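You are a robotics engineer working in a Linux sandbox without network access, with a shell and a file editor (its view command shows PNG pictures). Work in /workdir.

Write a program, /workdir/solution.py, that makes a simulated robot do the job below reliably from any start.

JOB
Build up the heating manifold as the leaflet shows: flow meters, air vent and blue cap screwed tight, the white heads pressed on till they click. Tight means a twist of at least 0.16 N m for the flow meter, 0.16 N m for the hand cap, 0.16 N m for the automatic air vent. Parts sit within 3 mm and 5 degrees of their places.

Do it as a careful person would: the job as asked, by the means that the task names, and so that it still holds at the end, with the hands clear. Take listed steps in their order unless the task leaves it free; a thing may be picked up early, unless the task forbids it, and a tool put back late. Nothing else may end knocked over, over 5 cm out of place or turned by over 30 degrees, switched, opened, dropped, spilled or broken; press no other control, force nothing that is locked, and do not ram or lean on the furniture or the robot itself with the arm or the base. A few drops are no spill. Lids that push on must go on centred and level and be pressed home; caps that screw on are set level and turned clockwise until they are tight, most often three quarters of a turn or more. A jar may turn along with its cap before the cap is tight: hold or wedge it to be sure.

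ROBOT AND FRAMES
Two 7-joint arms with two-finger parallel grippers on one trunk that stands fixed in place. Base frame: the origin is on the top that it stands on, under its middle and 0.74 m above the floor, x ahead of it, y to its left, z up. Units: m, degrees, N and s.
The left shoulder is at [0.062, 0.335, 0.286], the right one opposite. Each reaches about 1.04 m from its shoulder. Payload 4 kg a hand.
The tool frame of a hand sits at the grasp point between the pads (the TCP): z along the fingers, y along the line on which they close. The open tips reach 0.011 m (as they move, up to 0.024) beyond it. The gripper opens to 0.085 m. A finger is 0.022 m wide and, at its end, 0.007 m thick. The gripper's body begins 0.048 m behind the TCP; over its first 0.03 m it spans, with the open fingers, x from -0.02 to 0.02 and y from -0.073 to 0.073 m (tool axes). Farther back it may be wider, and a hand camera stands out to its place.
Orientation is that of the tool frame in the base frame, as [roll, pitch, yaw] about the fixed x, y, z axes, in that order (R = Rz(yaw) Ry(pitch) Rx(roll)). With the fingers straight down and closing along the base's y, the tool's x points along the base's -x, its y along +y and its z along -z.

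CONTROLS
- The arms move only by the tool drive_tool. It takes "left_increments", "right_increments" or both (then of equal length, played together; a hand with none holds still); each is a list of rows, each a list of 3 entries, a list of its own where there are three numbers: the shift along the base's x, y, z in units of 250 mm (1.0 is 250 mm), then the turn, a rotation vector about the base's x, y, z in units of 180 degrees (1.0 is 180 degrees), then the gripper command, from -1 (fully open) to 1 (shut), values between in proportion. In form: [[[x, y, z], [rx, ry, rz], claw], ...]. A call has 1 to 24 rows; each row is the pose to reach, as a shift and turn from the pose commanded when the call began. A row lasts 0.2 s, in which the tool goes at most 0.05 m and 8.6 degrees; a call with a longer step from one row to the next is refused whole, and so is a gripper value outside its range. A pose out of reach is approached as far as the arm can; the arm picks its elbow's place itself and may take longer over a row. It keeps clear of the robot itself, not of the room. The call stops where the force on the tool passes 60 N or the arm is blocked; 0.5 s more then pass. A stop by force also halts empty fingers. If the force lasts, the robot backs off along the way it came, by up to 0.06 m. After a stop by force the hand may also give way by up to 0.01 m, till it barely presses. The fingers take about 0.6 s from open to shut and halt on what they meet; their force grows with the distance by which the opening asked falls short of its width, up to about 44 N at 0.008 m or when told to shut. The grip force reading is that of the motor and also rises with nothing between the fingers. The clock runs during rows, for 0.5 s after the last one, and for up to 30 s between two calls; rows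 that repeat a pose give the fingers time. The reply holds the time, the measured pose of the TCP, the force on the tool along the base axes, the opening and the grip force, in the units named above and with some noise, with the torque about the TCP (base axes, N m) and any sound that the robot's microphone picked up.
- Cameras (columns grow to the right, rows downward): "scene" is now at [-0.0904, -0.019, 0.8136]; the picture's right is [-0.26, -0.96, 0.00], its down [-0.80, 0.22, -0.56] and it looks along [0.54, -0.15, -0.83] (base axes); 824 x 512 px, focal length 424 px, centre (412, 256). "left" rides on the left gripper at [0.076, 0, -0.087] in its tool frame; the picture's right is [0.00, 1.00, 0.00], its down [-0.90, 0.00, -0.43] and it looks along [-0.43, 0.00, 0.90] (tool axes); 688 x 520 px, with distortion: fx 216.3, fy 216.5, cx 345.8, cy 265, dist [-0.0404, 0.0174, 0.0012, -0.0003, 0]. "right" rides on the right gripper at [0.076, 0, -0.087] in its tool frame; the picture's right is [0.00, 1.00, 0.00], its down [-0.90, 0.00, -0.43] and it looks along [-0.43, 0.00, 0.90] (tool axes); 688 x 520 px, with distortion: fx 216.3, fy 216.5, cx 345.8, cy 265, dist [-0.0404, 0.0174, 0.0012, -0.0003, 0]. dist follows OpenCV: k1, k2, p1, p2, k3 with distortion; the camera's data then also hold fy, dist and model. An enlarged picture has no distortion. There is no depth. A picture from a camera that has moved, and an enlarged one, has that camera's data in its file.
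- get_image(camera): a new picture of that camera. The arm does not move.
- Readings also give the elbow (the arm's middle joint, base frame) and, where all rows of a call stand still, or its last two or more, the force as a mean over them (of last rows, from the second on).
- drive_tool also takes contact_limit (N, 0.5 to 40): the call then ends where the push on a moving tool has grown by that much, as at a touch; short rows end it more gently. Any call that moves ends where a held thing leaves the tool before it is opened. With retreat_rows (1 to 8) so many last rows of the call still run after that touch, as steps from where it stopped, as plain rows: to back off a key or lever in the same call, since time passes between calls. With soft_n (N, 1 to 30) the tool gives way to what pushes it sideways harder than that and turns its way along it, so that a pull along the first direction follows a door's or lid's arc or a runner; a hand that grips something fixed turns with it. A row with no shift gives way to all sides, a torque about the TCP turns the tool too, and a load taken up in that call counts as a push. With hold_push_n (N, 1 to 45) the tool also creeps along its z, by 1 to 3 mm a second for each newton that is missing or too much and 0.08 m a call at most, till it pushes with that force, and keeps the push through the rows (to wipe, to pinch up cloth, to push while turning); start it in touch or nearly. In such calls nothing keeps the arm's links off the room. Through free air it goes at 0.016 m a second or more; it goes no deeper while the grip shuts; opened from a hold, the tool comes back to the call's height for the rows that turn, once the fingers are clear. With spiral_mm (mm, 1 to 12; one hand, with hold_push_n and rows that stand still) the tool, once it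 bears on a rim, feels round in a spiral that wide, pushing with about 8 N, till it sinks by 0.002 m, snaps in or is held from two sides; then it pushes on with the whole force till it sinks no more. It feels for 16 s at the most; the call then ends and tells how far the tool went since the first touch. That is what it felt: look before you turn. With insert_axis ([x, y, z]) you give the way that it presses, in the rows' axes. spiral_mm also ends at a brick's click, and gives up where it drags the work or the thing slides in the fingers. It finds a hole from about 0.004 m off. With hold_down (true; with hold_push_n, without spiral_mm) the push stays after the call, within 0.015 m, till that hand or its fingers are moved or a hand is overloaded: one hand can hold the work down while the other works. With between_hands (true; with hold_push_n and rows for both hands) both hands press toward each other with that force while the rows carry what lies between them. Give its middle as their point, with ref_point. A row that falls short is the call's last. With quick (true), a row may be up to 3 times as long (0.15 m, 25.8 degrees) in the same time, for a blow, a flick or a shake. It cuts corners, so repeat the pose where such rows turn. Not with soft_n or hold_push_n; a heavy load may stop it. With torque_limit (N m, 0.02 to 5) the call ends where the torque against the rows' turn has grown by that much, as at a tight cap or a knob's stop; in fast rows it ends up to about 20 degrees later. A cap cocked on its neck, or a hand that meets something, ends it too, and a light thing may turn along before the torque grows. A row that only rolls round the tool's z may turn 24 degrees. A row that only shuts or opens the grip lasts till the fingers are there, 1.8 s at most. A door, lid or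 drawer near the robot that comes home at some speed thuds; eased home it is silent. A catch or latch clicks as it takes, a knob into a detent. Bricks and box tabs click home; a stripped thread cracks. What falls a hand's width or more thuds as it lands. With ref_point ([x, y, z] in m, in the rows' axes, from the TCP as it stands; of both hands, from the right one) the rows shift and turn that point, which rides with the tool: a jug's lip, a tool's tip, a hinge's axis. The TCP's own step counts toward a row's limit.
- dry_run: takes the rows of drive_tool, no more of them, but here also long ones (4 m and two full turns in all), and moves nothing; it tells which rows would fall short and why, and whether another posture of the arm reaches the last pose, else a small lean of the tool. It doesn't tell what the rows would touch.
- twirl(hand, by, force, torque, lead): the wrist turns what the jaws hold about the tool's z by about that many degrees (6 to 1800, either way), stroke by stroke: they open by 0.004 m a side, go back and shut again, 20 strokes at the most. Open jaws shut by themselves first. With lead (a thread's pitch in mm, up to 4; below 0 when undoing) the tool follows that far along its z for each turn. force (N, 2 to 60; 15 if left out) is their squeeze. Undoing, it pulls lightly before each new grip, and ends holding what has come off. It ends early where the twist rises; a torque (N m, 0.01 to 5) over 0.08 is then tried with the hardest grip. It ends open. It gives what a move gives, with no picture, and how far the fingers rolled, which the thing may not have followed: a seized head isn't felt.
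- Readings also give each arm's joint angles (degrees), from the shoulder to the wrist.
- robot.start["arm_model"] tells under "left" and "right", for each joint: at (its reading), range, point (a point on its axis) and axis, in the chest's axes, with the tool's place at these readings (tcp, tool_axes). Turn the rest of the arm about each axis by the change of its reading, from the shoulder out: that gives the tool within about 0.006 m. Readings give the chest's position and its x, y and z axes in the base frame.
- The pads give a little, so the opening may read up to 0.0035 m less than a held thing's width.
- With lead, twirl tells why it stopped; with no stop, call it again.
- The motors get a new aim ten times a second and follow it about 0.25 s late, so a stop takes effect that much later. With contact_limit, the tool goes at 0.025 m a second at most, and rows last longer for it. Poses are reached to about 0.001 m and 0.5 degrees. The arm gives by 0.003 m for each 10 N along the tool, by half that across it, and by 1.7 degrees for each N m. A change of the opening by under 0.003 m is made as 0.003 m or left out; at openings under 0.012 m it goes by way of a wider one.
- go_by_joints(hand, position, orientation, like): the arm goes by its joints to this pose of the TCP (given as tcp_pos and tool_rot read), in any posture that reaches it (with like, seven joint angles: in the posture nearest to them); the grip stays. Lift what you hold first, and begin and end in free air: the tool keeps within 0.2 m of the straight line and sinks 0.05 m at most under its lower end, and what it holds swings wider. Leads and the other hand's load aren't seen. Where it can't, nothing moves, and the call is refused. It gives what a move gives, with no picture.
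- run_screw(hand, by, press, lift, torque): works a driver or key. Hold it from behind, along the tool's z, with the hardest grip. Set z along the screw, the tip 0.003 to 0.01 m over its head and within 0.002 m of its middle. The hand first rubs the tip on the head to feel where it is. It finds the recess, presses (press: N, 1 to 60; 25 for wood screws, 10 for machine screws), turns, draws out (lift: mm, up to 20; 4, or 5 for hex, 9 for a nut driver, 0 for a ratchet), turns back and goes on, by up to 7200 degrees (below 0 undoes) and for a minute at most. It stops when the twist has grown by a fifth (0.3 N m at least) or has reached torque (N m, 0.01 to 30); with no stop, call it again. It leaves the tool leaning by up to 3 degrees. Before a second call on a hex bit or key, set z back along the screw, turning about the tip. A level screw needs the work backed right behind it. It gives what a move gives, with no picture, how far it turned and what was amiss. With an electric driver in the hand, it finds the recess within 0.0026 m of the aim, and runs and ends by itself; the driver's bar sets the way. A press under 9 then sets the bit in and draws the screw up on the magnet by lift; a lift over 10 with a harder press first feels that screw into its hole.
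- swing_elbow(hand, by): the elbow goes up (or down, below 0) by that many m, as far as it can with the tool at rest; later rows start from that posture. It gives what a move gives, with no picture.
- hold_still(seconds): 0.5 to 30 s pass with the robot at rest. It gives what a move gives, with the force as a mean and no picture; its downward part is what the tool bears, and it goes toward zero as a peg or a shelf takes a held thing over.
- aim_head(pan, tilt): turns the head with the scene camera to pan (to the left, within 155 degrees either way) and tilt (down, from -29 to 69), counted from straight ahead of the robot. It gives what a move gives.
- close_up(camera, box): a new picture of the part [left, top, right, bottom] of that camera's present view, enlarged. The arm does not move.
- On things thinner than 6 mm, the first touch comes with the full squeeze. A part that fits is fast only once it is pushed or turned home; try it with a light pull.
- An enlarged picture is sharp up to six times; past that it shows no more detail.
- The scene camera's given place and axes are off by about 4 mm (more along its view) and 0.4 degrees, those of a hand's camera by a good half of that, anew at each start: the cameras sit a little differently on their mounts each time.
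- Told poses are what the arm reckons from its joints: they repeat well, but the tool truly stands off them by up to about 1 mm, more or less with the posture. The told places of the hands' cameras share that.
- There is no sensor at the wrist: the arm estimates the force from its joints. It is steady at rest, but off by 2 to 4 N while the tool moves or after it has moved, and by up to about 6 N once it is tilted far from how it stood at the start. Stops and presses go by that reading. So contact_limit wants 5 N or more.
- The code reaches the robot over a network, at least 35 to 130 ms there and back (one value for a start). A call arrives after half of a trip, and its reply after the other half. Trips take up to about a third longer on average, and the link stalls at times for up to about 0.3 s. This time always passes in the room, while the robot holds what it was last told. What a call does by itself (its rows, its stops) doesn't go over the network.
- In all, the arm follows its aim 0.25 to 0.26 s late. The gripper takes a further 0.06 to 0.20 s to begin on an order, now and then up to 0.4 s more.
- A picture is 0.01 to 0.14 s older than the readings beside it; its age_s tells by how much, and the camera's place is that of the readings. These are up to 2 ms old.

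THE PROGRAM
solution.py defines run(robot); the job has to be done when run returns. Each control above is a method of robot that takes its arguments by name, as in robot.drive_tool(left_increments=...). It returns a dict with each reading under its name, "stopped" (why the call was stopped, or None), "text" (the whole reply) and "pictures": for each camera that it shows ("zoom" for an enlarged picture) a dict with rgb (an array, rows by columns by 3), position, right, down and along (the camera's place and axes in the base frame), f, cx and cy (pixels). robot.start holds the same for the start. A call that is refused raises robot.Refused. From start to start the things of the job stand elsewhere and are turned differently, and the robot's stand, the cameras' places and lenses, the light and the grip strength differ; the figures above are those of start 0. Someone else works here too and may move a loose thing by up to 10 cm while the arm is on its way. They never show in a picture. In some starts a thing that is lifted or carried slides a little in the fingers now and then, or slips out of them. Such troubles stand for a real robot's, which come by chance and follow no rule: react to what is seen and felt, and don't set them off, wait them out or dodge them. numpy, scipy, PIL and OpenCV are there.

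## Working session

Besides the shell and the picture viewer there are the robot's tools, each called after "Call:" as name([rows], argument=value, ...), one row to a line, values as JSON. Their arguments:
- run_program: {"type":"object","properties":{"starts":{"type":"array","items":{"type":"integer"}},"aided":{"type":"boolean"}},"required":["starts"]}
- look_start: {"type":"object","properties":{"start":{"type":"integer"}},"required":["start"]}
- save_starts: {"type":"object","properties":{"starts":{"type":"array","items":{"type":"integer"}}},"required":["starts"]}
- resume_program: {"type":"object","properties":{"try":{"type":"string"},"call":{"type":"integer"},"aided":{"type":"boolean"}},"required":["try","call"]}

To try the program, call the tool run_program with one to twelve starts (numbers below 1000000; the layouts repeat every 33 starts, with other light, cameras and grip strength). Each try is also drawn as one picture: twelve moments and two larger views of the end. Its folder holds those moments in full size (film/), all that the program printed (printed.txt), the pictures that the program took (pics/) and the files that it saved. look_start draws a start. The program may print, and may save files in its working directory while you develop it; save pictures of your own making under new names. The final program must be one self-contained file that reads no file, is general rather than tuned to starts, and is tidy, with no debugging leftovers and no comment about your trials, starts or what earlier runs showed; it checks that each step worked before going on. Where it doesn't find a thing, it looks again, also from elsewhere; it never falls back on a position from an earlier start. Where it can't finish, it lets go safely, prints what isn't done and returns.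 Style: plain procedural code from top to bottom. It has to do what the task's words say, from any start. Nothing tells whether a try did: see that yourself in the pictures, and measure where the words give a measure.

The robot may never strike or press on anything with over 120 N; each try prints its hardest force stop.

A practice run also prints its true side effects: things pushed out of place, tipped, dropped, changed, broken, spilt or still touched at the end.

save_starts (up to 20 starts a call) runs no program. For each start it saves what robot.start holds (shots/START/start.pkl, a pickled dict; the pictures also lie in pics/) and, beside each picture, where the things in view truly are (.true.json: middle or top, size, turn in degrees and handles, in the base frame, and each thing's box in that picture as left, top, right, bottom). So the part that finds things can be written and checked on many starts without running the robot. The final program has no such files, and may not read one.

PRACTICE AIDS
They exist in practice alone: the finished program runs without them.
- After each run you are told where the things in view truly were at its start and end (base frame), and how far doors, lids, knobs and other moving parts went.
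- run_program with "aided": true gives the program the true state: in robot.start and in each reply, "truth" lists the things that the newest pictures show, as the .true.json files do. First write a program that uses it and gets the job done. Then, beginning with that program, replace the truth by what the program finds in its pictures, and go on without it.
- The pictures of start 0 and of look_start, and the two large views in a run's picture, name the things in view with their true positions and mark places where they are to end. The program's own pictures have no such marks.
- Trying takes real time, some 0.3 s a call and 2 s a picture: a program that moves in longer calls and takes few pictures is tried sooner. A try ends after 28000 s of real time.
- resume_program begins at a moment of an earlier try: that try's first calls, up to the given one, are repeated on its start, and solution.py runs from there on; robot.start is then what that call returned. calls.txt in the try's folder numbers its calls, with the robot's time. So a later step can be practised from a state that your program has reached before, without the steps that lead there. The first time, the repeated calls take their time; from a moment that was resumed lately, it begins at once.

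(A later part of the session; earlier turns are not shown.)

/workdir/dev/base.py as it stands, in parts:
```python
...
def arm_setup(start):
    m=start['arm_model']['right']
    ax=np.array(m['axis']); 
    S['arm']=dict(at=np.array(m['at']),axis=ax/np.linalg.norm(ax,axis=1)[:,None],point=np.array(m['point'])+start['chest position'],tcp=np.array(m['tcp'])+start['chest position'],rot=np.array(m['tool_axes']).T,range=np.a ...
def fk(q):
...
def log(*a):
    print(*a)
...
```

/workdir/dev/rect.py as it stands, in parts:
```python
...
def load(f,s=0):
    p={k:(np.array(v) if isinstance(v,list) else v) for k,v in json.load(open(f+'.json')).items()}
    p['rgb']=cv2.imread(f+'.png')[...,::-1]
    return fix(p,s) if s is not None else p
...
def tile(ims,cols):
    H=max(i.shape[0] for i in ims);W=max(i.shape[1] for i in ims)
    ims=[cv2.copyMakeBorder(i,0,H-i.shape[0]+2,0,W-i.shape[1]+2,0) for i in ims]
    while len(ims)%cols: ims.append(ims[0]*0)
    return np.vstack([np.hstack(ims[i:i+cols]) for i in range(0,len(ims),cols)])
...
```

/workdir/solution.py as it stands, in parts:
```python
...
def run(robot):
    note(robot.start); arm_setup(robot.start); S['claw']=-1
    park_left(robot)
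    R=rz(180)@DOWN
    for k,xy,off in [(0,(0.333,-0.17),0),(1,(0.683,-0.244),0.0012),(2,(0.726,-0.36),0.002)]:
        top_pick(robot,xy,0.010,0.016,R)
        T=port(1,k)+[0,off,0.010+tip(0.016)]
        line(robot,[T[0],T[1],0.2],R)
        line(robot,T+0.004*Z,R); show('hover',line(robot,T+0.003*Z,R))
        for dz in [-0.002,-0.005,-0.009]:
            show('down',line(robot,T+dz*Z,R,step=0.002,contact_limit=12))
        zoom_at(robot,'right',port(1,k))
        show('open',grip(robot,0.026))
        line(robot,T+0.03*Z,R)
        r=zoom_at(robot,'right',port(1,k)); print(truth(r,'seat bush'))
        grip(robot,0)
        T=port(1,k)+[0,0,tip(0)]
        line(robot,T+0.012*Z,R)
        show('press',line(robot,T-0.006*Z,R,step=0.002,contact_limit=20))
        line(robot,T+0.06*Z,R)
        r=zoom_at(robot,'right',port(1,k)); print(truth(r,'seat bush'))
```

```bash
mkdir -p /workdir/src; cd /workdir/src
cat > m1_model.py <<'EOF'
"""Builds up the heating manifold with the right arm, in the order of the leaflet.

Lengths are in metres and angles in degrees, unless a table says otherwise.
A part is a dict: its kind, the middle of its base and its axis from base to top.
"""
import cv2
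import numpy as np
from scipy.ndimage import map_coordinates
from scipy.optimize import least_squares
from scipy.spatial.transform import Rotation

MM = 0.001
X, Y, Z = np.eye(3)

# Per kind, in mm: the stack of cylinders (from, to, radius), the band that the pads may hold,
# how far down the finger tips go in a grip from above, and the tilt at which it lies.
KINDS = {
    "seat bush": dict(stack=[(0, 17, 8)], band=(0, 17, 8), tips=10, lying=90),
    "flow meter": dict(stack=[(0, 18, 14.8), (18, 54, 8)], band=(0, 18, 14.8), tips=8, lying=101),
    "lock ring": dict(stack=[(0, 12, 13.5)], band=(0, 12, 13.5), tips=2.5, lying=90),
    "air vent": dict(stack=[(0, 16, 14.8), (16, 52, 17), (52, 60, 5)], band=(18, 49, 17), tips=28, lying=90),
    "valve insert": dict(stack=[(0, 17, 8), (17, 22, 2.2)], band=(0, 17, 8), tips=10, lying=90),
    "hand cap": dict(stack=[(0, 28, 15.7)], band=(0, 28, 15.7), tips=12, lying=90),
    "actuator head": dict(stack=[(0, 48, 19)], band=(0, 44, 19), tips=24, lying=90),
    "thermometer": dict(stack=[(0, 19, 4), (19, 31, 20)], band=(19, 31, 20), tips=18, lying=50),
}

# The manifold's frame: origin on the bench between the second ports, x along the bars, y toward the red bar.
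PITCH = 0.058
BAR_Y = {"red": 0.040, "blue": -0.040}
PORT_TOP = {"red": 0.106, "blue": 0.080}
FIXTURES = [  # boxes in that frame, in mm: x from, to, y from, to, z from, to
    (-116, 138, -80, 80, 0, 13),  # base board
    (-126, 135, -58, -22, 0, 62), (-126, 135, 22, 58, 0, 88),  # bars
    (-108, -88, -63, -17, 0, 79), (-108, -88, 17, 63, 0, 105),  # valve handles
    (231, 286, -152, -98, 0, 20),  # wooden block
    (-212, 227, 82, 600, 0, 80),  # stand of the leaflet
    (342, 600, -900, 900, -100, 1500),  # wall
]
LEAFLET = (-212, 227, (84, 78), (240, 340))  # x from, to, then y and z of its lower and upper edge
BENCH = (-312, 340, -270, 82)  # where loose parts can lie: x from, to, y from, to

S = {}  # the robot, its last readings and what is known of the bench


class Failed(Exception):
    """A step did not work out."""


# ---------------------------------------------------------------- geometry

def unit(v):
    v = np.asarray(v, float)
    return v / np.linalg.norm(v, axis=-1, keepdims=True)


def turn(axis, angle):
    """Rotation matrices about one axis, for one angle or an array of them."""
    k = np.cross(np.eye(3), axis)
    a = np.radians(angle)[..., None, None]
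    return np.eye(3) + np.sin(a) * k + (1 - np.cos(a)) * (k @ k)


def angle_between(a, b):
    return float(np.degrees(np.arccos(np.clip(np.dot(a, b), -1, 1))))


def tool_axes(closing, along):
    return np.stack([np.cross(closing, along), closing, along], -1)


def downward(heading):
    """The tool straight down, with its camera on the side of that heading."""
    return turn(Z, heading) @ np.diag([1.0, -1.0, -1.0])


def to_base(points):
    return S["origin"] + np.asarray(points) @ turn(Z, S["yaw"]).T


def to_manifold(points):
    return (np.asarray(points) - S["origin"]) @ turn(Z, S["yaw"])


def port(bar, number):
    """The middle of a port's upper rim; number 1 is next to the valve handle."""
    return to_base([(number - 2) * PITCH, BAR_Y[bar], PORT_TOP[bar]])


def make_part(kind, base, axis=Z):
    return dict(kind=kind, base=np.array(base, float), axis=unit(axis))


def height_of(kind):
    return KINDS[kind]["stack"][-1][1] * MM


def middle(part):
    return part["base"] + part["axis"] * height_of(part["kind"]) / 2


def depth_below_base(kind, up_along_axis):
    """How far a part reaches under its base point, given the upward share of its axis."""
    across = np.sqrt(max(0.0, 1 - up_along_axis ** 2))
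    return max(r * across - h * up_along_axis for *ends, r in KINDS[kind]["stack"] for h in ends) * MM


def resting(kind, xy, tilt, heading):
    """The part at rest on the bench, with its middle over xy."""
    axis = turn(Z, heading) @ turn(Y, tilt) @ Z
    base = np.array([xy[0], xy[1], 0.0]) - axis * height_of(kind) / 2
    base[2] = depth_below_base(kind, axis[2])
    return make_part(kind, base, axis)


def across_axis(axis):
    u = unit(np.cross(axis, X if abs(axis[0]) < 0.9 else Y))
    return u, np.cross(axis, u)


def part_points(part):
    """Points on the rims of a part's cylinders."""
    u, v = across_axis(part["axis"])
    t = np.radians(np.arange(0, 360, 30))[:, None]
    ring = np.cos(t) * u + np.sin(t) * v
    return np.vstack([part["base"] + (h * part["axis"] + r * ring) * MM
                      for *ends, r in KINDS[part["kind"]]["stack"] for h in ends])


# ---------------------------------------------------------------- arm and gripper

def learn_arm(start):
    model, chest = start["arm_model"]["right"], np.array(start["chest position"])
    S["arm"] = dict(at=np.array(model["at"]), axis=unit(model["axis"]), point=np.array(model["point"]) + chest,
                    tcp=np.array(model["tcp"]) + chest, axes=np.array(model["tool_axes"]).T,
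                    range=np.array(model["range"]))


def forward(joints):
    """Tool places, tool axes, joint places and joint axes for rows of joint angles."""
    arm, joints = S["arm"], np.atleast_2d(joints)
    rot, shift, places, axes = np.tile(np.eye(3), (len(joints), 1, 1)), 0.0, [], []
    for j in range(7):
        places.append(rot @ arm["point"][j] + shift)
        axes.append(rot @ arm["axis"][j])
        rot = rot @ turn(arm["axis"][j], joints[:, j] - arm["at"][j])
        shift = places[-1] - rot @ arm["point"][j]
    return rot @ arm["tcp"] + shift, rot @ arm["axes"], np.stack(places, 1), np.stack(axes, 1)


def inverse(places, rots):
    """Elbow-up joint angles for tool poses, and the room left to the nearest limit (below 0: out of reach)."""
    arm, places, rots = S["arm"], np.atleast_2d(places), np.reshape(rots, (-1, 3, 3))
    joints = np.tile([0, 35, 0, 85, 0, 60, 0.0], (len(places), 1))
    wrist = places - 0.31 * rots[:, :, 2] - arm["point"][1]
    joints[:, 0] = np.degrees(np.arctan2(wrist[:, 1], wrist[:, 0]))
    free = [0, 1, 3, 4, 5]
    for _ in range(22):
        p, r, points, axes = forward(joints)
        error = np.hstack([places - p, 0.3 * (rots[:, :, 2] - r[:, :, 2])])
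        jac = np.concatenate([np.cross(axes, p[:, None] - points), 0.3 * np.cross(axes, r[:, None, :, 2])], 2)[:, free]
        step = np.linalg.solve(jac @ jac.transpose(0, 2, 1) + 1e-4 * np.eye(5), jac @ error[..., None])[..., 0]
        joints[:, free] += np.clip(np.degrees(step), -20, 20)
    _, r, _, axes = forward(joints)
    joints[:, 6] = np.degrees(np.arctan2(np.sum(np.cross(r[:, :, 0], rots[:, :, 0]) * axes[:, 6], 1),
                                         np.sum(r[:, :, 0] * rots[:, :, 0], 1)))
    room = np.minimum(joints - arm["range"][:, 0], arm["range"][:, 1] - joints).min(1)
    room = np.minimum(room, np.minimum(joints[:, 3] - 15, joints[:, 5] - 5))  # keep off the stretched postures
    return joints, np.where(np.linalg.norm(error, axis=1) < MM, room, -99)


def tip_reach(opening):
    """How far the finger tips stand beyond the TCP."""
    return np.sqrt(0.057 ** 2 - (opening / 2 - 0.006) ** 2) - 0.0328


def grid(xs, ys, zs, radius):
    return [(x, y, z, radius) for x in xs for y in ys for z in zs]


def hand_spheres(opening):
    """The gripper as spheres in the tool frame: rows of x, y, z and radius."""
    half, tip = opening / 2 / MM, tip_reach(opening) / MM
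    knuckle = np.array([half + 25.5, tip - 51])
    heel = np.array([np.interp(half, [0, 10, 19, 30], [54.5, 58.5, 60, 62]), np.interp(half, [0, 19, 43], [-63, -73, -86])])
    finger = grid([-11, -4, 4, 11], [half, half + 7.5], [tip, tip - 7, tip - 16, tip - 27, tip - 38], 0)
    finger += grid([-6.5, 6.5], [half + 14], [tip - 7, tip - 18, tip - 29], 0)
    finger += grid([-7, 7], [half + 14], [tip - 42], 6) + grid([-11, 0, 11], [half + 3], [tip - 48], 6)
    for share in (0, 0.5, 1):
        y, z = knuckle + share * (heel - knuckle)
        finger += grid([-8, 0, 8], [y], [z], 7)
    body = grid([-10, 10], [-30, -15, 0, 15, 30], [-59], 11) + grid([-12, 12], [-25, 0, 25], [-88], 24)
    body += grid([0], [0], [-112, -135, -160, -190, -220, -250, -280], 42)
    body += grid([-42], [-6, 6], [-95, -111], 16) + grid([55, 80], [0], [-98, -110], 19)
    body += grid([35, 60], [-28, 0, 28], [-154], 25)
    finger = np.array(finger)
    return np.vstack([finger, finger * [1, -1, 1, 1], body]) * MM


def carried_spheres(held):
    points = part_points(held)
    return np.c_[points, np.zeros(len(points))]


# ---------------------------------------------------------------- clearances

def box_distance(points, low, high):
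    over = np.maximum(low - points, points - high)
    return np.linalg.norm(np.maximum(over, 0), axis=-1) + np.minimum(over.max(-1), 0)


def cylinder_distance(points, base, axis, low, high, radius):
    offset = points - base
    along = offset @ axis
    out = np.sqrt(np.maximum(np.sum(offset ** 2, -1) - along ** 2, 0)) - radius
    over = np.maximum(low - along, along - high)
    return np.hypot(np.maximum(out, 0), np.maximum(over, 0)) + np.minimum(np.maximum(out, over), 0)


def fixture_distance(points):
    """Distance of points from the manifold, the leaflet, the block and the wall."""
    local = to_manifold(points) / MM
    left, right, foot, top = LEAFLET
    slope = unit(np.subtract(top, foot))
    before = (local[:, 2] - foot[1]) * slope[0] - (local[:, 1] - foot[0]) * slope[1]
    distance = np.max([before, left - local[:, 0], local[:, 0] - right, local[:, 2] - top[1], foot[0] - local[:, 1]], 0)
    for box in FIXTURES:
        distance = np.minimum(distance, box_distance(local, np.array(box[::2]), np.array(box[1::2])))
    for bar in BAR_Y:
        nearest = np.clip(np.round(local[:, 0] * MM / PITCH), -1, 2) * PITCH / MM
        beside = local - np.outer(nearest, X)
        distance = np.minimum(distance, cylinder_distance(beside, BAR_Y[bar] / MM * Y, Z, 0, PORT_TOP[bar] / MM, 13.5))
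    return distance * MM


def free_distance(points, parts):
    """Distance of points from the fixtures and from those parts; the bench's top is not counted."""
    distance = fixture_distance(points)
    for part in parts:
        near = np.flatnonzero(np.abs(points - middle(part)).max(1) < 0.09)
        for low, high, radius in KINDS[part["kind"]]["stack"]:
            found = cylinder_distance(points[near], part["base"], part["axis"], low * MM, high * MM, radius * MM)
            distance[near] = np.minimum(distance[near], found)
    return distance


def clearance(places, rots, spheres, parts, bench_allowance=0.0):
    """For each tool pose, the narrowest gap between the spheres and the surroundings."""
    points = np.reshape(places, (-1, 1, 3)) + spheres[:, :3] @ np.reshape(rots, (-1, 3, 3)).transpose(0, 2, 1)
    distance = free_distance(points.reshape(-1, 3), parts).reshape(points.shape[:2])
    is_pad = spheres[:, 3] == 0
    distance = np.minimum(distance, points[..., 2] + bench_allowance * is_pad)
    return (distance - spheres[:, 3]).min(1)


def forearm_clearance(joints):
    places = forward(joints)[2]
    share = np.linspace(0, 1, 5)[:, None]
    points = places[:, 3, None] * (1 - share) + places[:, 5, None] * share
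    distance = np.minimum(fixture_distance(points.reshape(-1, 3)), points[..., 2].ravel())
    return distance.reshape(len(places), -1).min(1) - 0.06


def others(part=None):
    return [p for p in S["loose"] + S["fitted"] if p is not part]

EOF
cat > m2_motion.py <<'EOF'

# ---------------------------------------------------------------- moving

def note(reply):
    S["reply"] = reply
    return reply


def tool_pose(hand="right"):
    reply = S["reply"]
    return np.array(reply[hand + "_tcp_pos"]), Rotation.from_euler("xyz", reply[hand + "_tool_rot"], degrees=True).as_matrix()


def opening():
    return S["reply"]["right_opening"]


def claw_for(width):
    return float(np.clip(1 - width / 0.04265, -1, 1))


def drive(places, rots, hand="right", **options):
    """Plays tool poses as rows; True if no call was stopped."""
    for first in range(0, len(places), 20):
        place, rot = tool_pose(hand)
        claw = claw_for(S["width"]) if hand == "right" else -1.0
        rows = [[((p - place) / 0.25).tolist(), (Rotation.from_matrix(r @ rot.T).as_rotvec() / np.pi).tolist(), claw]
                for p, r in zip(places[first:first + 20], rots[first:first + 20])]
        if note(S["robot"].drive_tool(**{hand + "_increments": rows}, **options))["stopped"]:
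            return False
    return True


def straight(goal, goal_rot=None, step=0.04, hand="right", **options):
    """Moves the tool along a straight line; True if it was not stopped."""
    place, rot = tool_pose(hand)
    swing = Rotation.from_matrix((rot if goal_rot is None else goal_rot) @ rot.T).as_rotvec()
    count = int(max(np.linalg.norm(goal - place) / step, np.degrees(np.linalg.norm(swing)) / 7)) + 1
    share = np.arange(1, count + 1)[:, None] / count
    return drive(place + share * (goal - place), Rotation.from_rotvec(share * swing).as_matrix() @ rot, hand, **options)


def stand(rows=2, **options):
    """Rows that keep the pose last commanded."""
    row = [[0, 0, 0], [0, 0, 0], claw_for(S["width"])]
    return note(S["robot"].drive_tool(right_increments=[row] * rows, **options))


def set_opening(width):
    S["width"] = width
    stand()


def reached(goal, goal_rot, within=0.004):
    place, rot = tool_pose()
    return np.linalg.norm(place - goal) < within and Rotation.from_matrix(rot @ goal_rot.T).magnitude() < np.radians(3)


def joint_path(corners):
    """Joint angles along straight lines between those postures, close enough to be played as rows."""
    path = [corners[0]]
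    for a, b in zip(corners, corners[1:]):
        places, rots = forward(np.linspace(a, b, 21))[:2]
        shift = np.linalg.norm(np.diff(places, axis=0), axis=1).max() * 20
        swing = np.degrees(Rotation.from_matrix(rots[1:] @ rots[:-1].transpose(0, 2, 1)).magnitude().max()) * 20
        path += list(np.linspace(a, b, int(max(shift / 0.04, swing / 7)) + 2)[1:])
    return np.array(path)


def plan_way(goal, goal_rot):
    """The lowest free way to a tool pose: up, across and down. Returns joint angles."""
    place, rot = tool_pose()
    spheres = hand_spheres(max(S["width"], opening()))
    if S["held"]:
        spheres = np.vstack([spheres, carried_spheres(S["held"])])
    obstacles = others()
    wanted = min(0.015, clearance([place, goal], [rot, goal_rot], spheres, obstacles).min() - 0.002)
    home = inverse(S["home"], downward(0))[0]
    lifts = np.array([0, 0.03, 0.06, 0.1, 0.15, 0.2])
    ups, up_room = inverse(place + np.outer(lifts, Z), [rot] * len(lifts))
    downs, down_room = inverse(goal + np.outer(lifts, Z), [goal_rot] * len(lifts))
    if down_room[0] < 0:
        raise Failed("a pose is out of reach")
    if up_room[0] < -20:
        ups[0] = S["reply"]["right_joint angles"]
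    pairs = sorted(((i, j) for i in range(len(lifts)) for j in range(len(lifts))
                    if (up_room[1:i + 1] > 0).all() and (down_room[:j + 1] > 0).all()), key=sum)
    for via in ([], list(home)):
        for i, j in pairs:
            path = joint_path([ups[0], ups[i]][:1 + (i > 0)] + via + [downs[j], downs[0]][j == 0:])
            fine = np.vstack([path, (path[1:] + path[:-1]) / 2])
            if clearance(*forward(fine)[:2], spheres, obstacles).min() >= wanted and forearm_clearance(fine).min() > 0:
                return path
    raise Failed("no free way")


def travel(goal, goal_rot):
    """Takes the tool to a pose through free air."""
    for _ in range(3):
        path = plan_way(goal, goal_rot)
        places, rots = forward(path[1:])[:2]
        places[-1], rots[-1] = goal, goal_rot
        had = S["held"]
        free = drive(places, rots)
        if had and lost_hold():
            raise Failed("the " + had["kind"] + " slipped out")
        if free and reached(goal, goal_rot):
            drift = np.abs(np.array(S["reply"]["right_joint angles"]) - path[-1])
            if drift.max() > 10: log("drift", drift.round(0), path[-1].round(0))
            return
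        log("travel short", S["reply"]["stopped"], tool_pose()[0] - goal, S["reply"]["right_joint angles"], path[-1].round(0))
        straighten_arm()
    raise Failed("the arm does not get there")


def straighten_arm():
    """Lifts the tool and brings the arm into its elbow-up posture over the middle of the bench."""
    place, _ = tool_pose()
    straight(np.array([place[0], place[1], max(place[2], S["home"][2])]))
    joints = inverse(S["home"], downward(0))[0][0]
    note(S["robot"].go_by_joints(hand="right", position=S["home"].tolist(), like=joints.tolist(),
                                 orientation=Rotation.from_matrix(downward(0)).as_euler("xyz", degrees=True).tolist()))


def park_left_arm():
    place, rot = tool_pose("left")
    straight(np.array([place[0] - 0.03, place[1], 0.46]), rot, hand="left")
    straight(np.array([0.33, 0.45, 0.46]), rot, hand="left")


def lost_hold():
    """True, and the hand counts as empty, if the fingers have closed past the part that they held."""
    if S["held"] and opening() < 2 * KINDS[S["held"]["kind"]]["band"][2] * MM - 0.006:
        S["held"] = None
        return True
    return False

EOF
cat > m3_plan.py <<'EOF'

# ---------------------------------------------------------------- choosing grips and places

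STAND_OFF = 0.06


def pad_place(kind, slant, ups):
    """Where the middle of the pads' tip edge goes on a part that is gripped at a slant to its axis.

    Works in the plane of a pad, with the first coordinate along the part's axis and the second
    toward the hand. ups are the directions in which the pads have to stay above the bench.
    Returns that place and the length over which the pads bear on the part.
    """
    low, high, _ = KINDS[kind]["band"]
    along = -np.array([np.cos(np.radians(slant)), np.sin(np.radians(slant))])
    side = np.array([along[1], -along[0]])
    tips = np.array([(h, v) for h in np.arange(low - 10, high + 1, 0.5) for v in np.arange(-16, 5, 0.5)])
    if abs(slant) < 1:
        tips = np.array([[KINDS[kind]["tips"], 0.0]])
    bearing = np.stack([np.arange(low, high, 0.5), np.zeros(int(2 * (high - low)))], 1) - tips[:, None]
    length = np.sum((np.abs(bearing @ side) < 9) & (bearing @ along < -1) & (bearing @ along > -30), 1) / 2
    score = np.minimum(length, 22) - 0.05 * np.abs((tips - [(low + high) / 2, 0] - 12 * along) @ side)
    score -= 0.02 * np.abs((tips - [(low + high) / 2, 0]) @ along - 12)
    for up in ups:
        lowest = tips @ up - 11 * abs(side @ up) + depth_below_base(kind, up[0]) / MM
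        score[lowest < 2] = -1
    top = np.array([height_of(kind) / MM, 0])
    score[np.maximum((tips - top) @ along, tips @ along) + KINDS[kind]["band"][2] * abs(along[1]) > 62] = -1  # the palm
    best = np.argmax(score)
    return tips[best] * MM, (length[best] * MM if score[best] > 0 else 0.0)


def grip_options(part, set_down_tilt):
    """Grips on a resting part, best first. With set_down_tilt they allow setting it down at that tilt;
    with None they come along its axis."""
    kind, axis = part["kind"], part["axis"]
    width = 2 * KINDS[kind]["band"][2] * MM
    tilt = angle_between(axis, Z)
    if min(tilt, 180 - tilt) < 15:
        headings = np.arange(0, 360, 15.0)
    else:
        headings = np.array([np.degrees(np.arctan2(axis[1], axis[0]))])
    options = []
    for slant in ([0] if set_down_tilt is None else np.arange(-60, 181, 10)):
        lean = tilt - slant  # of the hand, from upright toward the part's top
        if abs(lean) > 61 or set_down_tilt is not None and abs(set_down_tilt - slant) > 71 or tilt < 15 and slant < 0:
            continue
        sign = 1 if slant >= 0 else -1
        ups = [np.array([np.cos(np.radians(t)), sign * np.sin(np.radians(t))])
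               for t in ([tilt] if set_down_tilt is None else [tilt, set_down_tilt])]
        tips, length = pad_place(kind, abs(slant), ups)
        if length < 0.005:
            continue
        for heading in headings:
            frame = turn(Z, heading)
            along = -frame @ turn(Y, lean) @ Z
            toward_hand = -sign * frame @ turn(Y, tilt) @ X
            place = part["base"] + tips[0] * axis + tips[1] * toward_hand - tip_reach(width) * along
            cost = abs(lean) / 60 + (0 if set_down_tilt is None else (abs(set_down_tilt - slant) / 55) ** 2) - min(length, 0.016) / 0.008
            options += [dict(place=place, rot=tool_axes(flip * frame @ Y, along), slant=slant, cost=cost) for flip in (1, -1)]
    if not options:
        return []
    places, rots = np.array([o["place"] for o in options]), np.array([o["rot"] for o in options])
    backs = places - STAND_OFF * rots[:, :, 2]
    joints, room = inverse(np.vstack([places, backs]), np.vstack([rots, rots]))
    room = room.reshape(2, -1).min(0)
    usable = np.flatnonzero((room > 4) & (forearm_clearance(joints[:len(places)]) > 0.005))
    good = []
    for gap, penalty in ((0.007, 0.0), (0.004, 0.6), (0.002, 1.5)):
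        spheres = hand_spheres(width + 2 * gap)
        shut = hand_spheres(width)
        free = np.min([clearance(p[usable], rots[usable], s, others(part), 0.008) for p, s in
                       ((places, spheres), (places, shut), ((2 * places + backs) / 3, spheres), (backs, spheres))], 0) if len(usable) else []
        for i, margin in zip(usable, free):
            if margin > 0.0015:
                cost = options[i]["cost"] + penalty + max(0, 0.009 - margin) / 0.003 + max(0, 25 - room[i]) / 15 + abs(joints[i, 6]) / 300
                good.append(dict(options[i], opening=width + 2 * gap, cost=cost, margin=margin))
    return sorted(good, key=lambda o: o["cost"])


def in_tool(part, place, rot):
    return make_part(part["kind"], (part["base"] - place) @ rot, part["axis"] @ rot)


def in_base(held, place, rot):
    return make_part(held["kind"], place + rot @ held["base"], rot @ held["axis"])


def free_spots(part, near):
    """Roomy places on the bench where the hand can come straight down, best first."""
    left, right, front, _ = BENCH
    spots = to_base([(x * MM, y * MM, 0.02) for x in range(left + 50, right - 90, 15) for y in range(front + 45, 160, 15)])
    room = np.min([free_distance(spots - [0, 0, drop], others(part)) for drop in (0.0, 0.012)], 0)
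    distance = np.linalg.norm(spots[:, :2] - S["arm"]["point"][1][:2], axis=1)
    cost = np.maximum(0, 0.065 - room) / 0.01 + np.linalg.norm(spots - near, axis=1) / 0.15
    cost += np.maximum(0, np.abs(distance - 0.48) - 0.1) / 0.05
    chosen = []
    for i in np.argsort(cost):
        if room[i] > 0.035 and 0.29 < distance[i] < 0.68 and all(np.linalg.norm(spots[i] - c) > 0.04 for c in chosen):
            chosen.append(spots[i])
    return chosen[:6]


def set_down_options(held, tilt, spots, part=None):
    """Tool poses that leave a held part at rest at that tilt on one of the spots, best first."""
    kind = held["kind"]
    width = 2 * KINDS[kind]["band"][2] * MM
    sideways = unit(Y - held["axis"] * held["axis"][1])
    in_hand = tool_axes(sideways, held["axis"])
    options = []
    for rank, spot in enumerate(spots):
        for heading in np.arange(0, 360, 20.0):
            goal = resting(kind, spot, tilt, heading)
            for flip in (1, -1)[:1 + (tilt > 0)]:
                rot = tool_axes(flip * turn(Z, heading) @ Y, goal["axis"]) @ in_hand.T
                if rot[2, 2] < -0.25:
                    options.append(dict(place=goal["base"] - rot @ held["base"], rot=rot, part=goal, cost=0.25 * rank))
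    if not options:
        return []
    places, rots = np.array([o["place"] for o in options]), np.array([o["rot"] for o in options])
    backs = places - STAND_OFF * rots[:, :, 2]
    joints, room = inverse(np.vstack([places, backs, places + 0.04 * Z]), np.vstack([rots] * 3))
    room = room.reshape(3, -1).min(0)
    usable = np.flatnonzero((room > 4) & (forearm_clearance(joints[:len(places)]) > 0.005))
    if not len(usable):
        return []
    spheres = hand_spheres(width + 0.016)
    free = np.min([clearance(p[usable], rots[usable], spheres, others(part), 0.012) for p in (places, backs)], 0)
    good = [dict(options[i], cost=options[i]["cost"] + max(0, 0.012 - margin) / 0.004 + max(0, 30 - room[i]) / 15
                 + abs(joints[i, 6]) / 300, joints=joints[i]) for i, margin in zip(usable, free) if margin > 0.004]
    return sorted(good, key=lambda o: o["cost"])


def plan_regrip(part):
    """A grip and a resting tilt that bring a part nearer to being taken along its axis from above."""
    spots = free_spots(part, middle(part))
    lying = KINDS[part["kind"]]["lying"]
    for tilt in (0, lying):
        tried = set()
        for grip in grip_options(part, tilt):
            held = in_tool(part, grip["place"], grip["rot"])
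            key = (grip["slant"], held["axis"][0] > 0)
            if key not in tried:
                tried.add(key)
                if set_down_options(held, tilt, spots, part):
                    return grip, tilt
    raise Failed("no grip on the " + part["kind"])

EOF
cat > /workdir/dev/t_plan.py <<'EOF'
import pickle,json,sys,time,glob
for m in ['m1_model','m2_motion','m3_plan']: exec(open(f'/workdir/src/{m}.py').read())
NAME={'automatic air vent':'air vent','dial thermometer':'thermometer'}
def from_truth(t):
    k=NAME.get(t['name'],t['name']); ax=turn(Z,t['yaw'])@turn(Y,t['tilt'])@Z
    return make_part(k,np.array(t['centre'])-ax*height_of(k)/2,ax)
def setup(s):
    st=pickle.load(open(f'/workdir/shots/{s}/start.pkl','rb')); learn_arm(st)
    T={}
    for f in glob.glob(f'/workdir/shots/{s}/pics/*.true.json'):
        for t in json.load(open(f))['things']: T[(t['name'],tuple(t['centre']))]=t
    m=[t for t in T.values() if t['name']=='heating manifold'][0]
    S['yaw']=m['yaw']; S['origin']=np.array([*m['centre'][:2],0])-turn(Z,m['yaw'])@X*0.006
    S['loose']=[from_truth(t) for t in T.values() if NAME.get(t['name'],t['name']) in KINDS]; S['fitted']=[]
    return st
if __name__=='__main__':
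  order=list(KINDS)
  for s in range(int(sys.argv[1]),int(sys.argv[2])):
    setup(s); out=[]; t0=time.time()
    for p in sorted(S['loose'],key=lambda p:order.index(p['kind'])):
        tilt=angle_between(p['axis'],Z)
        g=grip_options(p,None)
        if g: txt='%s:top(%.0f,%.0f)'%(p['kind'][-4:],g[0]['margin']*1e3,g[0]['opening']*1e3-2*KINDS[p['kind']]['band'][2]) if g[0]['margin']<0.006 else ''
        else:
            try:
                g,t=plan_regrip(p); txt='%s:%.0f>%d@%d(%.0f)'%(p['kind'][-4:],tilt,t,g['slant'],g['margin']*1e3)
            except Failed as e: txt='FAIL '+p['kind']+str(middle(p).round(3))+str(round(tilt))
        out.append(txt); S['loose']=[q for q in S['loose'] if q is not p]
    print(s,len(out),'%.1fs'%(time.time()-t0),' '.join(o for o in out if o))
EOF
cd /workdir; python3 dev/t_plan.py 0 33
```

```text
0 15 3.2s eter:101>101@100(13) eter:101>101@100(13) eter:101>101@100(13) ring:0>0@20(10) head:90>90@80(14) head:90>90@90(12) FAIL thermometer[ 0.787 -0.206  0.013]50
1 15 2.5s eter:101>101@80(6) eter:101>101@140(10) eter:101>101@90(11)  cap:top(5,14) head:90>0@60(12) FAIL actuator head[ 0.823 -0.23   0.019]90 FAIL thermometer[ 0.759 -0.059  0.016]0
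2 15 3.4s eter:101>101@130(10) eter:101>0@60(11) eter:101>101@90(2) ring:0>0@30(10) ring:0>0@30(10) sert:0>0@20(10) head:90>90@90(12) head:90>90@90(12) eter:0>0@30(3)
3 15 2.4s eter:101>101@90(10) eter:101>101@110(11) eter:101>0@50(6) sert:0>0@20(6) head:90>0@60(12) head:90>0@50(6)
4 15 2.1s eter:101>0@60(7) eter:101>101@110(11) eter:101>0@60(11) head:90>0@60(12) FAIL actuator head[ 0.777 -0.237  0.019]90 eter:top(4,14)
5 15 3.3s bush:0>0@30(10) eter:101>101@110(11) eter:101>0@60(11) eter:101>0@60(11) FAIL lock ring[ 0.344 -0.084  0.006]0 ring:0>0@30(10) head:90>0@50(11)
6 15 2.3s eter:101>0@50(4) eter:101>101@130(10) eter:101>101@130(10) sert:top(5,14) FAIL actuator head[ 0.765 -0.088  0.019]90 head:90>0@50(7)
7 15 2.5s eter:101>0@60(10) eter:101>101@130(10) eter:101>0@60(11) sert:0>0@20(10) FAIL actuator head[ 0.792 -0.372  0.019]90 eter:0>0@60(2)
8 15 3.2s bush:0>0@30(10) bush:0>0@30(8) eter:101>101@120(10) eter:101>101@110(11) eter:101>101@100(10) head:90>90@90(12) head:90>90@100(4)
9 15 4.3s bush:0>0@30(10) FAIL seat bush[ 0.744 -0.108  0.009]0 FAIL flow meter[ 0.317 -0.145  0.013]101 eter:101>101@70(10) eter:101>101@110(11) ring:0>0@20(10) FAIL valve insert[ 0.736 -0.342  0.011]0 head:90>90@90(12) head:90>90@140(2) eter:0>0@20(10)
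10 15 2.7s eter:101>0@60(11) eter:101>101@100(13) eter:101>0@60(11) sert:0>0@20(10) head:90>90@90(10) head:90>90@90(12)
11 15 2.7s eter:101>101@90(11) eter:101>101@140(10) eter:101>101@100(13) sert:0>0@20(10) head:90>90@100(14) head:90>0@40(2)
12 15 3.4s bush:0>0@30(10) eter:101>0@60(11) eter:101>101@160(8) eter:101>101@80(10) ring:0>0@30(10) head:90>90@100(14) head:90>90@90(12) eter:0>0@20(8)
13 15 3.4s bush:0>0@20(11) eter:101>101@100(13) eter:101>0@60(11) eter:101>101@120(10) ring:0>0@30(10) head:90>90@80(13) head:90>90@110(2) FAIL thermometer[ 0.778 -0.284  0.016]0
14 15 3.3s bush:0>0@20(11) eter:101>0@60(5) eter:101>101@100(13) eter:101>0@40(11) ring:0>0@30(10) FAIL lock ring[ 0.363 -0.062  0.006]0 sert:0>0@40(10) head:90>90@100(14) head:90>0@40(9)
15 15 2.4s bush:0>0@30(10) eter:101>0@60(11) FAIL flow meter[ 0.394 -0.168  0.013]101 eter:101>101@100(13) head:90>0@60(10) head:90>0@50(11) eter:0>0@10(15)
16 15 2.8s bush:0>0@40(10) bush:0>0@40(11) eter:101>0@60(11) eter:101>101@130(10) FAIL flow meter[ 0.244 -0.132  0.013]101 ring:0>0@20(10) head:90>0@50(11) head:90>90@110(9) eter:top(5,14)
17 15 3.2s FAIL seat bush[ 0.677 -0.056  0.009]0 eter:101>101@120(10) eter:101>0@60(11) eter:101>101@100(13) ring:0>0@30(10) FAIL actuator head[ 0.744 -0.061  0.019]90 head:90>0@30(8) eter:0>0@30(12)
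18 15 2.3s eter:101>0@60(11) eter:101>0@60(11) eter:101>101@110(11) ring:0>0@30(10) head:90>90@90(3) head:90>0@60(12) eter:0>0@20(10)
19 15 2.2s eter:101>0@60(9) eter:101>0@60(11) eter:101>101@120(10) FAIL actuator head[ 0.767 -0.095  0.019]90 head:90>0@60(12) eter:0>0@20(10)
20 15 2.7s eter:101>101@100(13) eter:101>0@60(11) eter:101>0@60(7) sert:0>0@30(4) sert:0>0@20(10) head:90>90@100(14) FAIL actuator head[ 0.807 -0.126  0.019]90
21 15 3.2s bush:0>0@30(10) bush:0>0@30(10) eter:101>101@90(11) eter:101>0@60(11) eter:101>101@100(13) FAIL lock ring[ 0.245 -0.127  0.006]0 sert:0>0@20(10) head:90>0@40(9) FAIL actuator head[ 0.778 -0.32   0.019]90
22 15 3.0s eter:101>101@100(13) eter:101>0@60(11) eter:101>0@50(9) ring:0>0@20(10) FAIL valve insert[ 0.817 -0.248  0.011]0 head:90>0@60(12) head:90>90@100(14) eter:0>0@30(9)
23 15 2.3s bush:0>0@30(10) eter:101>0@60(11) eter:101>0@60(11) eter:101>0@60(11) ring:top(4,14) FAIL actuator head[ 0.819 -0.192  0.019]90 head:90>90@90(12)
24 15 3.4s FAIL seat bush[ 0.639 -0.06   0.009]0 bush:0>0@20(11) eter:101>101@140(10) eter:101>101@110(11) FAIL flow meter[ 0.265 -0.103  0.013]101 ring:0>0@30(10) head:90>0@60(11) head:90>90@130(10) FAIL thermometer[ 0.766 -0.274  0.016]0
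25 15 2.4s eter:101>0@60(11) eter:101>101@100(13) eter:101>101@120(10) ring:0>0@20(10) head:90>0@60(9) head:90>90@90(12)
26 15 2.3s eter:101>101@130(10) eter:101>101@90(11) eter:101>0@50(6) head:90>90@100(4) head:90>90@90(3)
27 15 2.1s eter:101>101@130(10) eter:101>101@120(10) eter:101>0@60(11) head:90>0@50(11) FAIL actuator head[ 0.786 -0.293  0.019]90 eter:0>0@40(11)
28 15 3.0s bush:0>0@30(10) eter:101>101@100(13) eter:101>0@60(4) eter:101>101@100(13) ring:0>0@30(10) sert:0>0@10(10) head:90>0@60(12) head:90>0@40(9) eter:0>0@30(13)
29 15 3.5s bush:0>0@50(2) eter:101>0@60(11) eter:101>101@100(13) eter:101>101@100(9) ring:0>0@30(10) ring:0>0@30(10) head:90>0@40(9) head:90>90@90(12)
30 15 2.8s FAIL seat bush[ 0.286 -0.153  0.009]0 eter:101>0@60(4) eter:101>0@60(11) eter:101>101@110(8) ring:0>0@40(10) ring:0>0@30(10) head:90>0@40(9) head:90>0@40(9)
31 15 2.9s eter:101>101@130(10) eter:101>101@80(10) FAIL flow meter[ 0.699 -0.131  0.013]101 ring:0>0@20(10) ring:0>0@30(10) head:90>90@90(12) head:90>90@90(12) eter:0>0@20(14)
32 15 2.8s eter:101>0@60(11) eter:101>0@60(6) eter:101>0@60(11) ring:0>0@30(10) head:90>90@100(7) head:90>90@90(12) eter:0>0@30(3)
```

```bash
cd /workdir
cat > dev/aid.py <<'EOF'

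# ---- development only: perception by truth
NAME={'automatic air vent':'air vent','dial thermometer':'thermometer'}
def log(*a): print(*a)
def from_truth(t):
    k=NAME.get(t['name'],t['name']); ax=turn(Z,t['yaw'])@turn(Y,t['tilt'])@Z
    return make_part(k,np.array(t['centre'])-ax*height_of(k)/2,ax)
def scene_truth():
    T={}; c=S['robot'].start['pictures']['scene']
    for P in to_base([(-0.2,-0.12,0),(0,-0.12,0),(0.2,-0.12,0)]):
        d=P-c['position']; u=c['cx']+c['f']*(d@c['right'])/(d@c['along']); v=c['cy']+c['f']*(d@c['down'])/(d@c['along'])
        r=S['robot'].close_up(camera='scene',box=[int(u-120),int(v-50),int(u+120),int(v+50)])
        for t in r['truth']: T[(t['name'],tuple(t['centre']))]=t
    return [from_truth(t) for t in T.values() if NAME.get(t['name'],t['name']) in KINDS]
def peek(P,w=140):
    place,rot=tool_pose(); d=(P-place)@rot-[0.0755,0,-0.0864]
    z=d@[-0.4305,0,0.9026]; u=345.8+216.3*d[1]/z; v=265+216.3*(d@[-0.9026,0,-0.4305])/z
    l=int(np.clip(u-w/2,0,688-w)); t=int(np.clip(v-w*0.375,0,520-w*0.75))
    return S['robot'].close_up(camera='right',box=[l,t,l+w,int(t+w*0.75)])
def true_near(kind,P,w=140):
    c=[from_truth(t) for t in peek(P,w)['truth'] if NAME.get(t['name'],t['name'])==kind]
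    return min(c,key=lambda p:np.linalg.norm(middle(p)-P)) if c else None
def tell(tag,kind,P):
    c=[t for t in peek(P)['truth'] if NAME.get(t['name'],t['name'])==kind]
    t=min(c,key=lambda t:np.linalg.norm(np.array(t['centre'])-P)) if c else None
    print('  ',tag,t and (t['centre'],t['tilt'],t['yaw']))
def show(tag):
    r=S['reply']
    extra=[l for l in r['text'].split('\n') if not l.startswith(('time','left','right_','chest','head p','right joints','stopped'))]
    print(tag,r['time'],r['right_tcp_pos'],'j7',r['right_joint angles'][6],'F',r['right_ft_force'],'Tz',r['right_ft_torque'][2],'w',r['right_opening'],r['right_grasp_force'],(r['stopped'] or '')[:200],extra)
def begin(robot,origin=None,park=True):
    S.update(robot=robot,held=None,width=0.085,fitted=[]); note(robot.start)
    import pickle
    st=robot.start if 'arm_model' in robot.start else pickle.load(open('/workdir/shots/0/start.pkl','rb'))
    learn_arm(st)
    m=[t for t in robot.start['truth'] if t['name']=='heating manifold'][0]
    S['yaw']=m['yaw']; S['origin']=np.array([*m['centre'][:2],0])-turn(Z,m['yaw'])@X*0.006
    if origin: S['origin']=np.array(origin)
    S['home']=np.array([0.47,-0.33,0.26])
    park_left_arm(); straighten_arm()
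    S['loose']=scene_truth()
def pick(part,grip):
    S['width']=grip['opening']
    travel(grip['place']-STAND_OFF*grip['rot'][:,2],grip['rot'])
    straight(grip['place'],grip['rot'],step=0.015)
    set_opening(0)
    S['held']=in_tool(part,*tool_pose())
    S['loose']=[p for p in S['loose'] if p is not part]
    straight(tool_pose()[0]+0.03*Z,step=0.015)
def set_down(tilt):
    held=S['held']
    o=set_down_options(held,tilt,free_spots(None,tool_pose()[0]))[0]
    travel(o['place']+0.03*Z,o['rot'])
    straight(o['place']+0.004*Z,o['rot'],step=0.015)
    straight(o['place']-0.001*Z,o['rot'],step=0.002,contact_limit=6); show('down')
    w=2*KINDS[held['kind']]['band'][2]*MM
    set_opening(w+0.016); S['held']=None
    straight(tool_pose()[0]-STAND_OFF*o['rot'][:,2],step=0.02)
    p=true_near(held['kind'],middle(o['part']))
    print('   set',held['kind'],tilt,'err',((middle(p)-middle(o['part']))*1e3).round(1),round(angle_between(p['axis'],o['part']['axis'])))
    S['loose'].append(p); return p
def fetch(kind,part=None):
    part=part or min([p for p in S['loose'] if p['kind']==kind],key=lambda p:np.linalg.norm(middle(p)-S['home']))
    for _ in range(4):
        g=grip_options(part,None) if angle_between(part['axis'],Z)<15 else []
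        if g:
            pick(part,g[0]); return
        g,tilt=plan_regrip(part); print('regrip',kind,tilt,g['slant'])
        pick(part,g); show('lifted'); tell('in hand',kind,tool_pose()[0]); print('   expected',middle(in_base(S['held'],*tool_pose())).round(4))
        part=set_down(tilt)
def over(P,heading,lift):
    """pose with the held part's base at P+lift"""
    rot=downward(heading); return P+lift*Z-rot@S['held']['base'],rot
EOF
cat > dev/mk.sh <<'EOF'
#!/bin/bash
cd /workdir; cat src/m1_model.py src/m2_motion.py src/m3_plan.py dev/aid.py - > solution.py
EOF
chmod +x dev/mk.sh
dev/mk.sh <<'EOF'
def press_flush(P,force=40):
    set_opening(0)
    T=P+tip_reach(0)*Z
    straight(T+0.013*Z)
    straight(T-0.004*Z,step=0.002,contact_limit=force); show('press')
    straight(T+0.05*Z)
def run(robot):
    begin(robot,(0.51815,-0.12065,0))
    print(len(S['loose']),[ (p['kind'],middle(p).round(3)) for p in S['loose'] if p['kind'] in('air vent','hand cap')])
    for k in (1,2,3):
        fetch('seat bush'); P=port('red',k)
        travel(*over(P,0,0.02)); straight(*over(P,0,0.003),step=0.01)
        straight(*over(P,0,-0.008),step=0.002,contact_limit=15)
        set_opening(0.026); S['held']=None
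        straight(tool_pose()[0]+0.02*Z); press_flush(P); tell('bush','seat bush',P)
    for k in (1,):
        fetch('flow meter'); P=port('red',k); show('got')
        travel(*over(P,0,0.02)); straight(*over(P,0,0.003),step=0.01); tell('hover','flow meter',P)
        straight(*over(P,0,-0.010),step=0.001,contact_limit=6); show('touch'); tell('touch','flow meter',P)
        print('base z',in_base(S['held'],*tool_pose())['base'])
EOF
```

```text
(no output)
```

Call:
run_program(starts=[0], aided=true)

```text
start 0: the program ran to its end; ended at 139 s after 93 calls; force stops 0; side effects: floor meter0 is still touched; picture: runs/012_start0/film.png
truly, at the start (base frame, m): heating manifold middle [0.524, -0.12, 0.053], turned 0.0 degrees; seat bush middle [0.683, -0.244, 0.009], turned 21.0 degrees; lock ring middle [0.301, -0.26, 0.006], turned 93.0 degrees; valve insert middle [0.319, -0.208, 0.011], turned -141.0 degrees; seat bush middle [0.333, -0.17, 0.009], turned 144.0 degrees; lock ring middle [0.364, -0.316, 0.006], turned 46.0 degrees; valve insert middle [0.443, -0.349, 0.011], turned 58.0 degrees; seat bush middle [0.726, -0.36, 0.009], turned -56.0 degrees; lock ring middle [0.551, -0.234, 0.006], turned 4.0 degrees; valve insert middle [0.729, -0.297, 0.011], turned -27.0 degrees; dial thermometer middle [0.787, -0.206, 0.013], turned -10.0 degrees; flow meter middle [0.479, -0.264, 0.013], turned 131.0 degrees; flow meter middle [0.272, -0.104, 0.013], turned -146.0 degrees; flow meter middle [0.568, -0.341, 0.013], turned 7.0 degrees; actuator head middle [0.399, -0.241, 0.019], turned 69.0 degrees; actuator head middle [0.722, -0.112, 0.019], turned 48.0 degrees
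truly, at the end (base frame, m): heating manifold middle [0.524, -0.12, 0.053], turned 0.0 degrees; seat bush middle [0.519, -0.08, 0.1], turned 6.0 degrees; lock ring middle [0.301, -0.26, 0.006], turned 93.0 degrees; valve insert middle [0.319, -0.208, 0.011], turned -141.0 degrees; seat bush middle [0.461, -0.08, 0.105], turned 114.0 degrees; lock ring middle [0.364, -0.316, 0.006], turned 46.0 degrees; valve insert middle [0.443, -0.349, 0.011], turned 58.0 degrees; seat bush middle [0.577, -0.08, 0.108], turned -56.0 degrees; lock ring middle [0.551, -0.234, 0.006], turned 4.0 degrees; valve insert middle [0.729, -0.297, 0.011], turned -27.0 degrees; dial thermometer middle [0.787, -0.206, 0.013], turned -10.0 degrees; flow meter middle [0.461, -0.082, 0.134], turned -108.0 degrees; flow meter middle [0.272, -0.104, 0.013], turned -146.0 degrees; flow meter middle [0.568, -0.341, 0.013], turned 7.0 degrees; actuator head middle [0.399, -0.241, 0.019], turned 69.0 degrees; actuator head middle [0.722, -0.112, 0.019], turned 48.0 degrees
15 []
press 32.0 [0.4602, -0.0797, 0.1374] j7 -33.0 F [-8.1, -3.2, 28.2] Tz -0.04 w 0.0 33.8  []
   bush ([0.461, -0.08, 0.105], 1, 114.0)
press 52.0 [0.5181, -0.0801, 0.1323] j7 -28.5 F [-5.5, -0.8, 16.9] Tz 0.08 w 0.0 34.2  []
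   bush ([0.519, -0.08, 0.1], 0, 6.0)
press 72.4 [0.577, -0.08, 0.1407] j7 -26.3 F [-6.0, -3.0, 27.1] Tz 0.02 w 0.0 33.6  []
   bush ([0.577, -0.08, 0.108], 1, -56.0)
regrip flow meter 101 100
drift [ 8.  0. 12.  1. 11.  0. 10.] [  8.  33.   0. 107.   1.  39. -58.]
lifted 79.8 [0.4898, -0.2768, 0.0584] j7 -46.9 F [0.6, -0.4, -1.4] Tz -0.29 w 0.03 43.2  []
   in hand ([0.479, -0.264, 0.043], 101, 130.0)
   expected [ 0.4792 -0.2639  0.0432]
down 84.4 [0.6484, -0.271, 0.0282] j7 -6.9 F [1.5, 0.0, 2.0] Tz -0.02 w 0.03 43.7  []
   set flow meter 101 err [-0.1  2.6 -0. ] 51
regrip flow meter 101 100
drift [ 6.  0. 12.  1. 11.  0.  8.] [  5.  48.   0.  74.   1.  57. -58.]
lifted 94.0 [0.6414, -0.2821, 0.0583] j7 -50.3 F [0.9, -0.4, -0.3] Tz 0.02 w 0.034 43.7  []
   in hand ([0.628, -0.278, 0.042], 101, -159.0)
   expected [ 0.6299 -0.2682  0.0423]
down 98.5 [0.6491, -0.2703, 0.0289] j7 -7.7 F [1.4, 0.6, 3.7] Tz 0.04 w 0.034 43.9  []
   set flow meter 101 err [ 5.9 -8.4 -0. ] 71
regrip flow meter 0 60
lifted 110.5 [0.6379, -0.2783, 0.0584] j7 -53.9 F [1.7, 0.6, -0.1] Tz -0.02 w 0.03 43.7  []
   in hand ([0.637, -0.278, 0.042], 101, -75.0)
   expected [ 0.637  -0.2778  0.042 ]
drift [26. 15. 54.  1. 56. 22. 35.] [-23.  65.   0.  79. -62.  73. 144.]
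down 119.6 [0.6281, -0.2847, 0.0305] j7 110.1 F [1.5, 2.0, 2.6] Tz 0.24 w 0.03 43.8 stopped in row 4 (right hand): the force on the tool changed by as much as was asked; the commanded pose now lies on the row's line, as far along as the tool got []
   set flow meter 0 err [-1.1  0.6  0. ] 0
got 133.2 [0.6302, -0.2701, 0.0614] j7 -8.0 F [0.6, 0.1, -2.8] Tz -0.23 w 0.03 43.9  []
   hover ([0.461, -0.082, 0.136], 0, -108.0)
touch 138.9 [0.4611, -0.082, 0.1399] j7 -34.2 F [0.0, 0.2, 2.9] Tz -0.02 w 0.03 43.8 stopped in row 7 (right hand): the force on the tool changed by as much as was asked; the commanded pose now lies on the row's line, as far along as the tool got []
   touch ([0.461, -0.082, 0.134], 0, -108.0)
base z [ 0.46106207 -0.08148401  0.10680148]
```

```bash
cd /workdir
python3 - <<'EOF'
s=open('dev/aid.py').read()
s=s.replace("    S['loose'].append(p); return p","    if tilt: p=make_part(p['kind'],middle(p)-o['part']['axis']*height_of(p['kind'])/2,o['part']['axis'])\n    S['loose'].append(p); return p")
s=s.replace("""    for P in to_base([(-0.2,-0.12,0),(0,-0.12,0),(0.2,-0.12,0)]):
        d=P-c['position']; u=c['cx']+c['f']*(d@c['right'])/(d@c['along']); v=c['cy']+c['f']*(d@c['down'])/(d@c['along'])
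        r=S['robot'].close_up(camera='scene',box=[int(u-120),int(v-50),int(u+120),int(v+50)])
        for t in r['truth']: T[(t['name'],tuple(t['centre']))]=t
""","""    for P in to_base([(x,y,0) for x in(-0.2,0,0.2) for y in(-0.02,-0.18)]):
        d=P-c['position']; u=c['cx']+c['f']*(d@c['right'])/(d@c['along']); v=c['cy']+c['f']*(d@c['down'])/(d@c['along'])
        r=S['robot'].close_up(camera='scene',box=[int(u-55),int(v-55),int(u+55),int(v+55)])
        for t in r['truth']: T[(t['name'],tuple(t['centre']))]=t
""")
s=s.replace("    park_left_arm(); straighten_arm()\n    S['loose']=scene_truth()","    park_left_arm(); h=S['home']; S['home']=np.array([0.40,-0.56,0.3]); straighten_arm(); S['home']=h\n    S['loose']=scene_truth()")
s+='''
def press_flush(P,force=40):
    set_opening(0)
    T=P+tip_reach(0)*Z
    straight(T+0.013*Z)
    straight(T,step=0.002,contact_limit=8)
    stand(8,hold_push_n=force); show('press')
    straight(T+0.05*Z)
def bushes(kind='seat bush',bar='red',top=0):
    for k in (1,2,3):
        fetch(kind); P=port(bar,k)
        travel(*over(P,0,0.02)); straight(*over(P,0,0.003),step=0.01)
        straight(*over(P,0,-0.008),step=0.002,contact_limit=15)
        set_opening(0.026); S['held']=None
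        straight(tool_pose()[0]+0.02*Z); press_flush(P+top*Z); tell(kind,kind,P)
def twirl(**kw):
    note(S['robot'].twirl(hand='right',**kw)); show('twirl')
'''
open('dev/aid.py','w').write(s)
EOF
dev/mk.sh <<'EOF'
def run(robot):
    begin(robot,(0.51815,-0.12065,0))
    print(len(S['loose']),[ (p['kind'],middle(p).round(3)) for p in S['loose'] if p['kind'] in('air vent','hand cap')])
    bushes()
    for k in (1,):
        fetch('flow meter'); P=port('red',k); show('got')
        travel(*over(P,0,0.02)); straight(*over(P,0,0.003),step=0.01); tell('hover','flow meter',P)
        straight(*over(P,0,-0.010),step=0.001,contact_limit=6); show('touch'); tell('touch','flow meter',P)
        print('base z',in_base(S['held'],*tool_pose())['base'])
        for i in range(4):
            twirl(by=180,force=15,torque=0.25,lead=1.5); tell('tw','flow meter',P)
EOF
```

```text
(no output)
```

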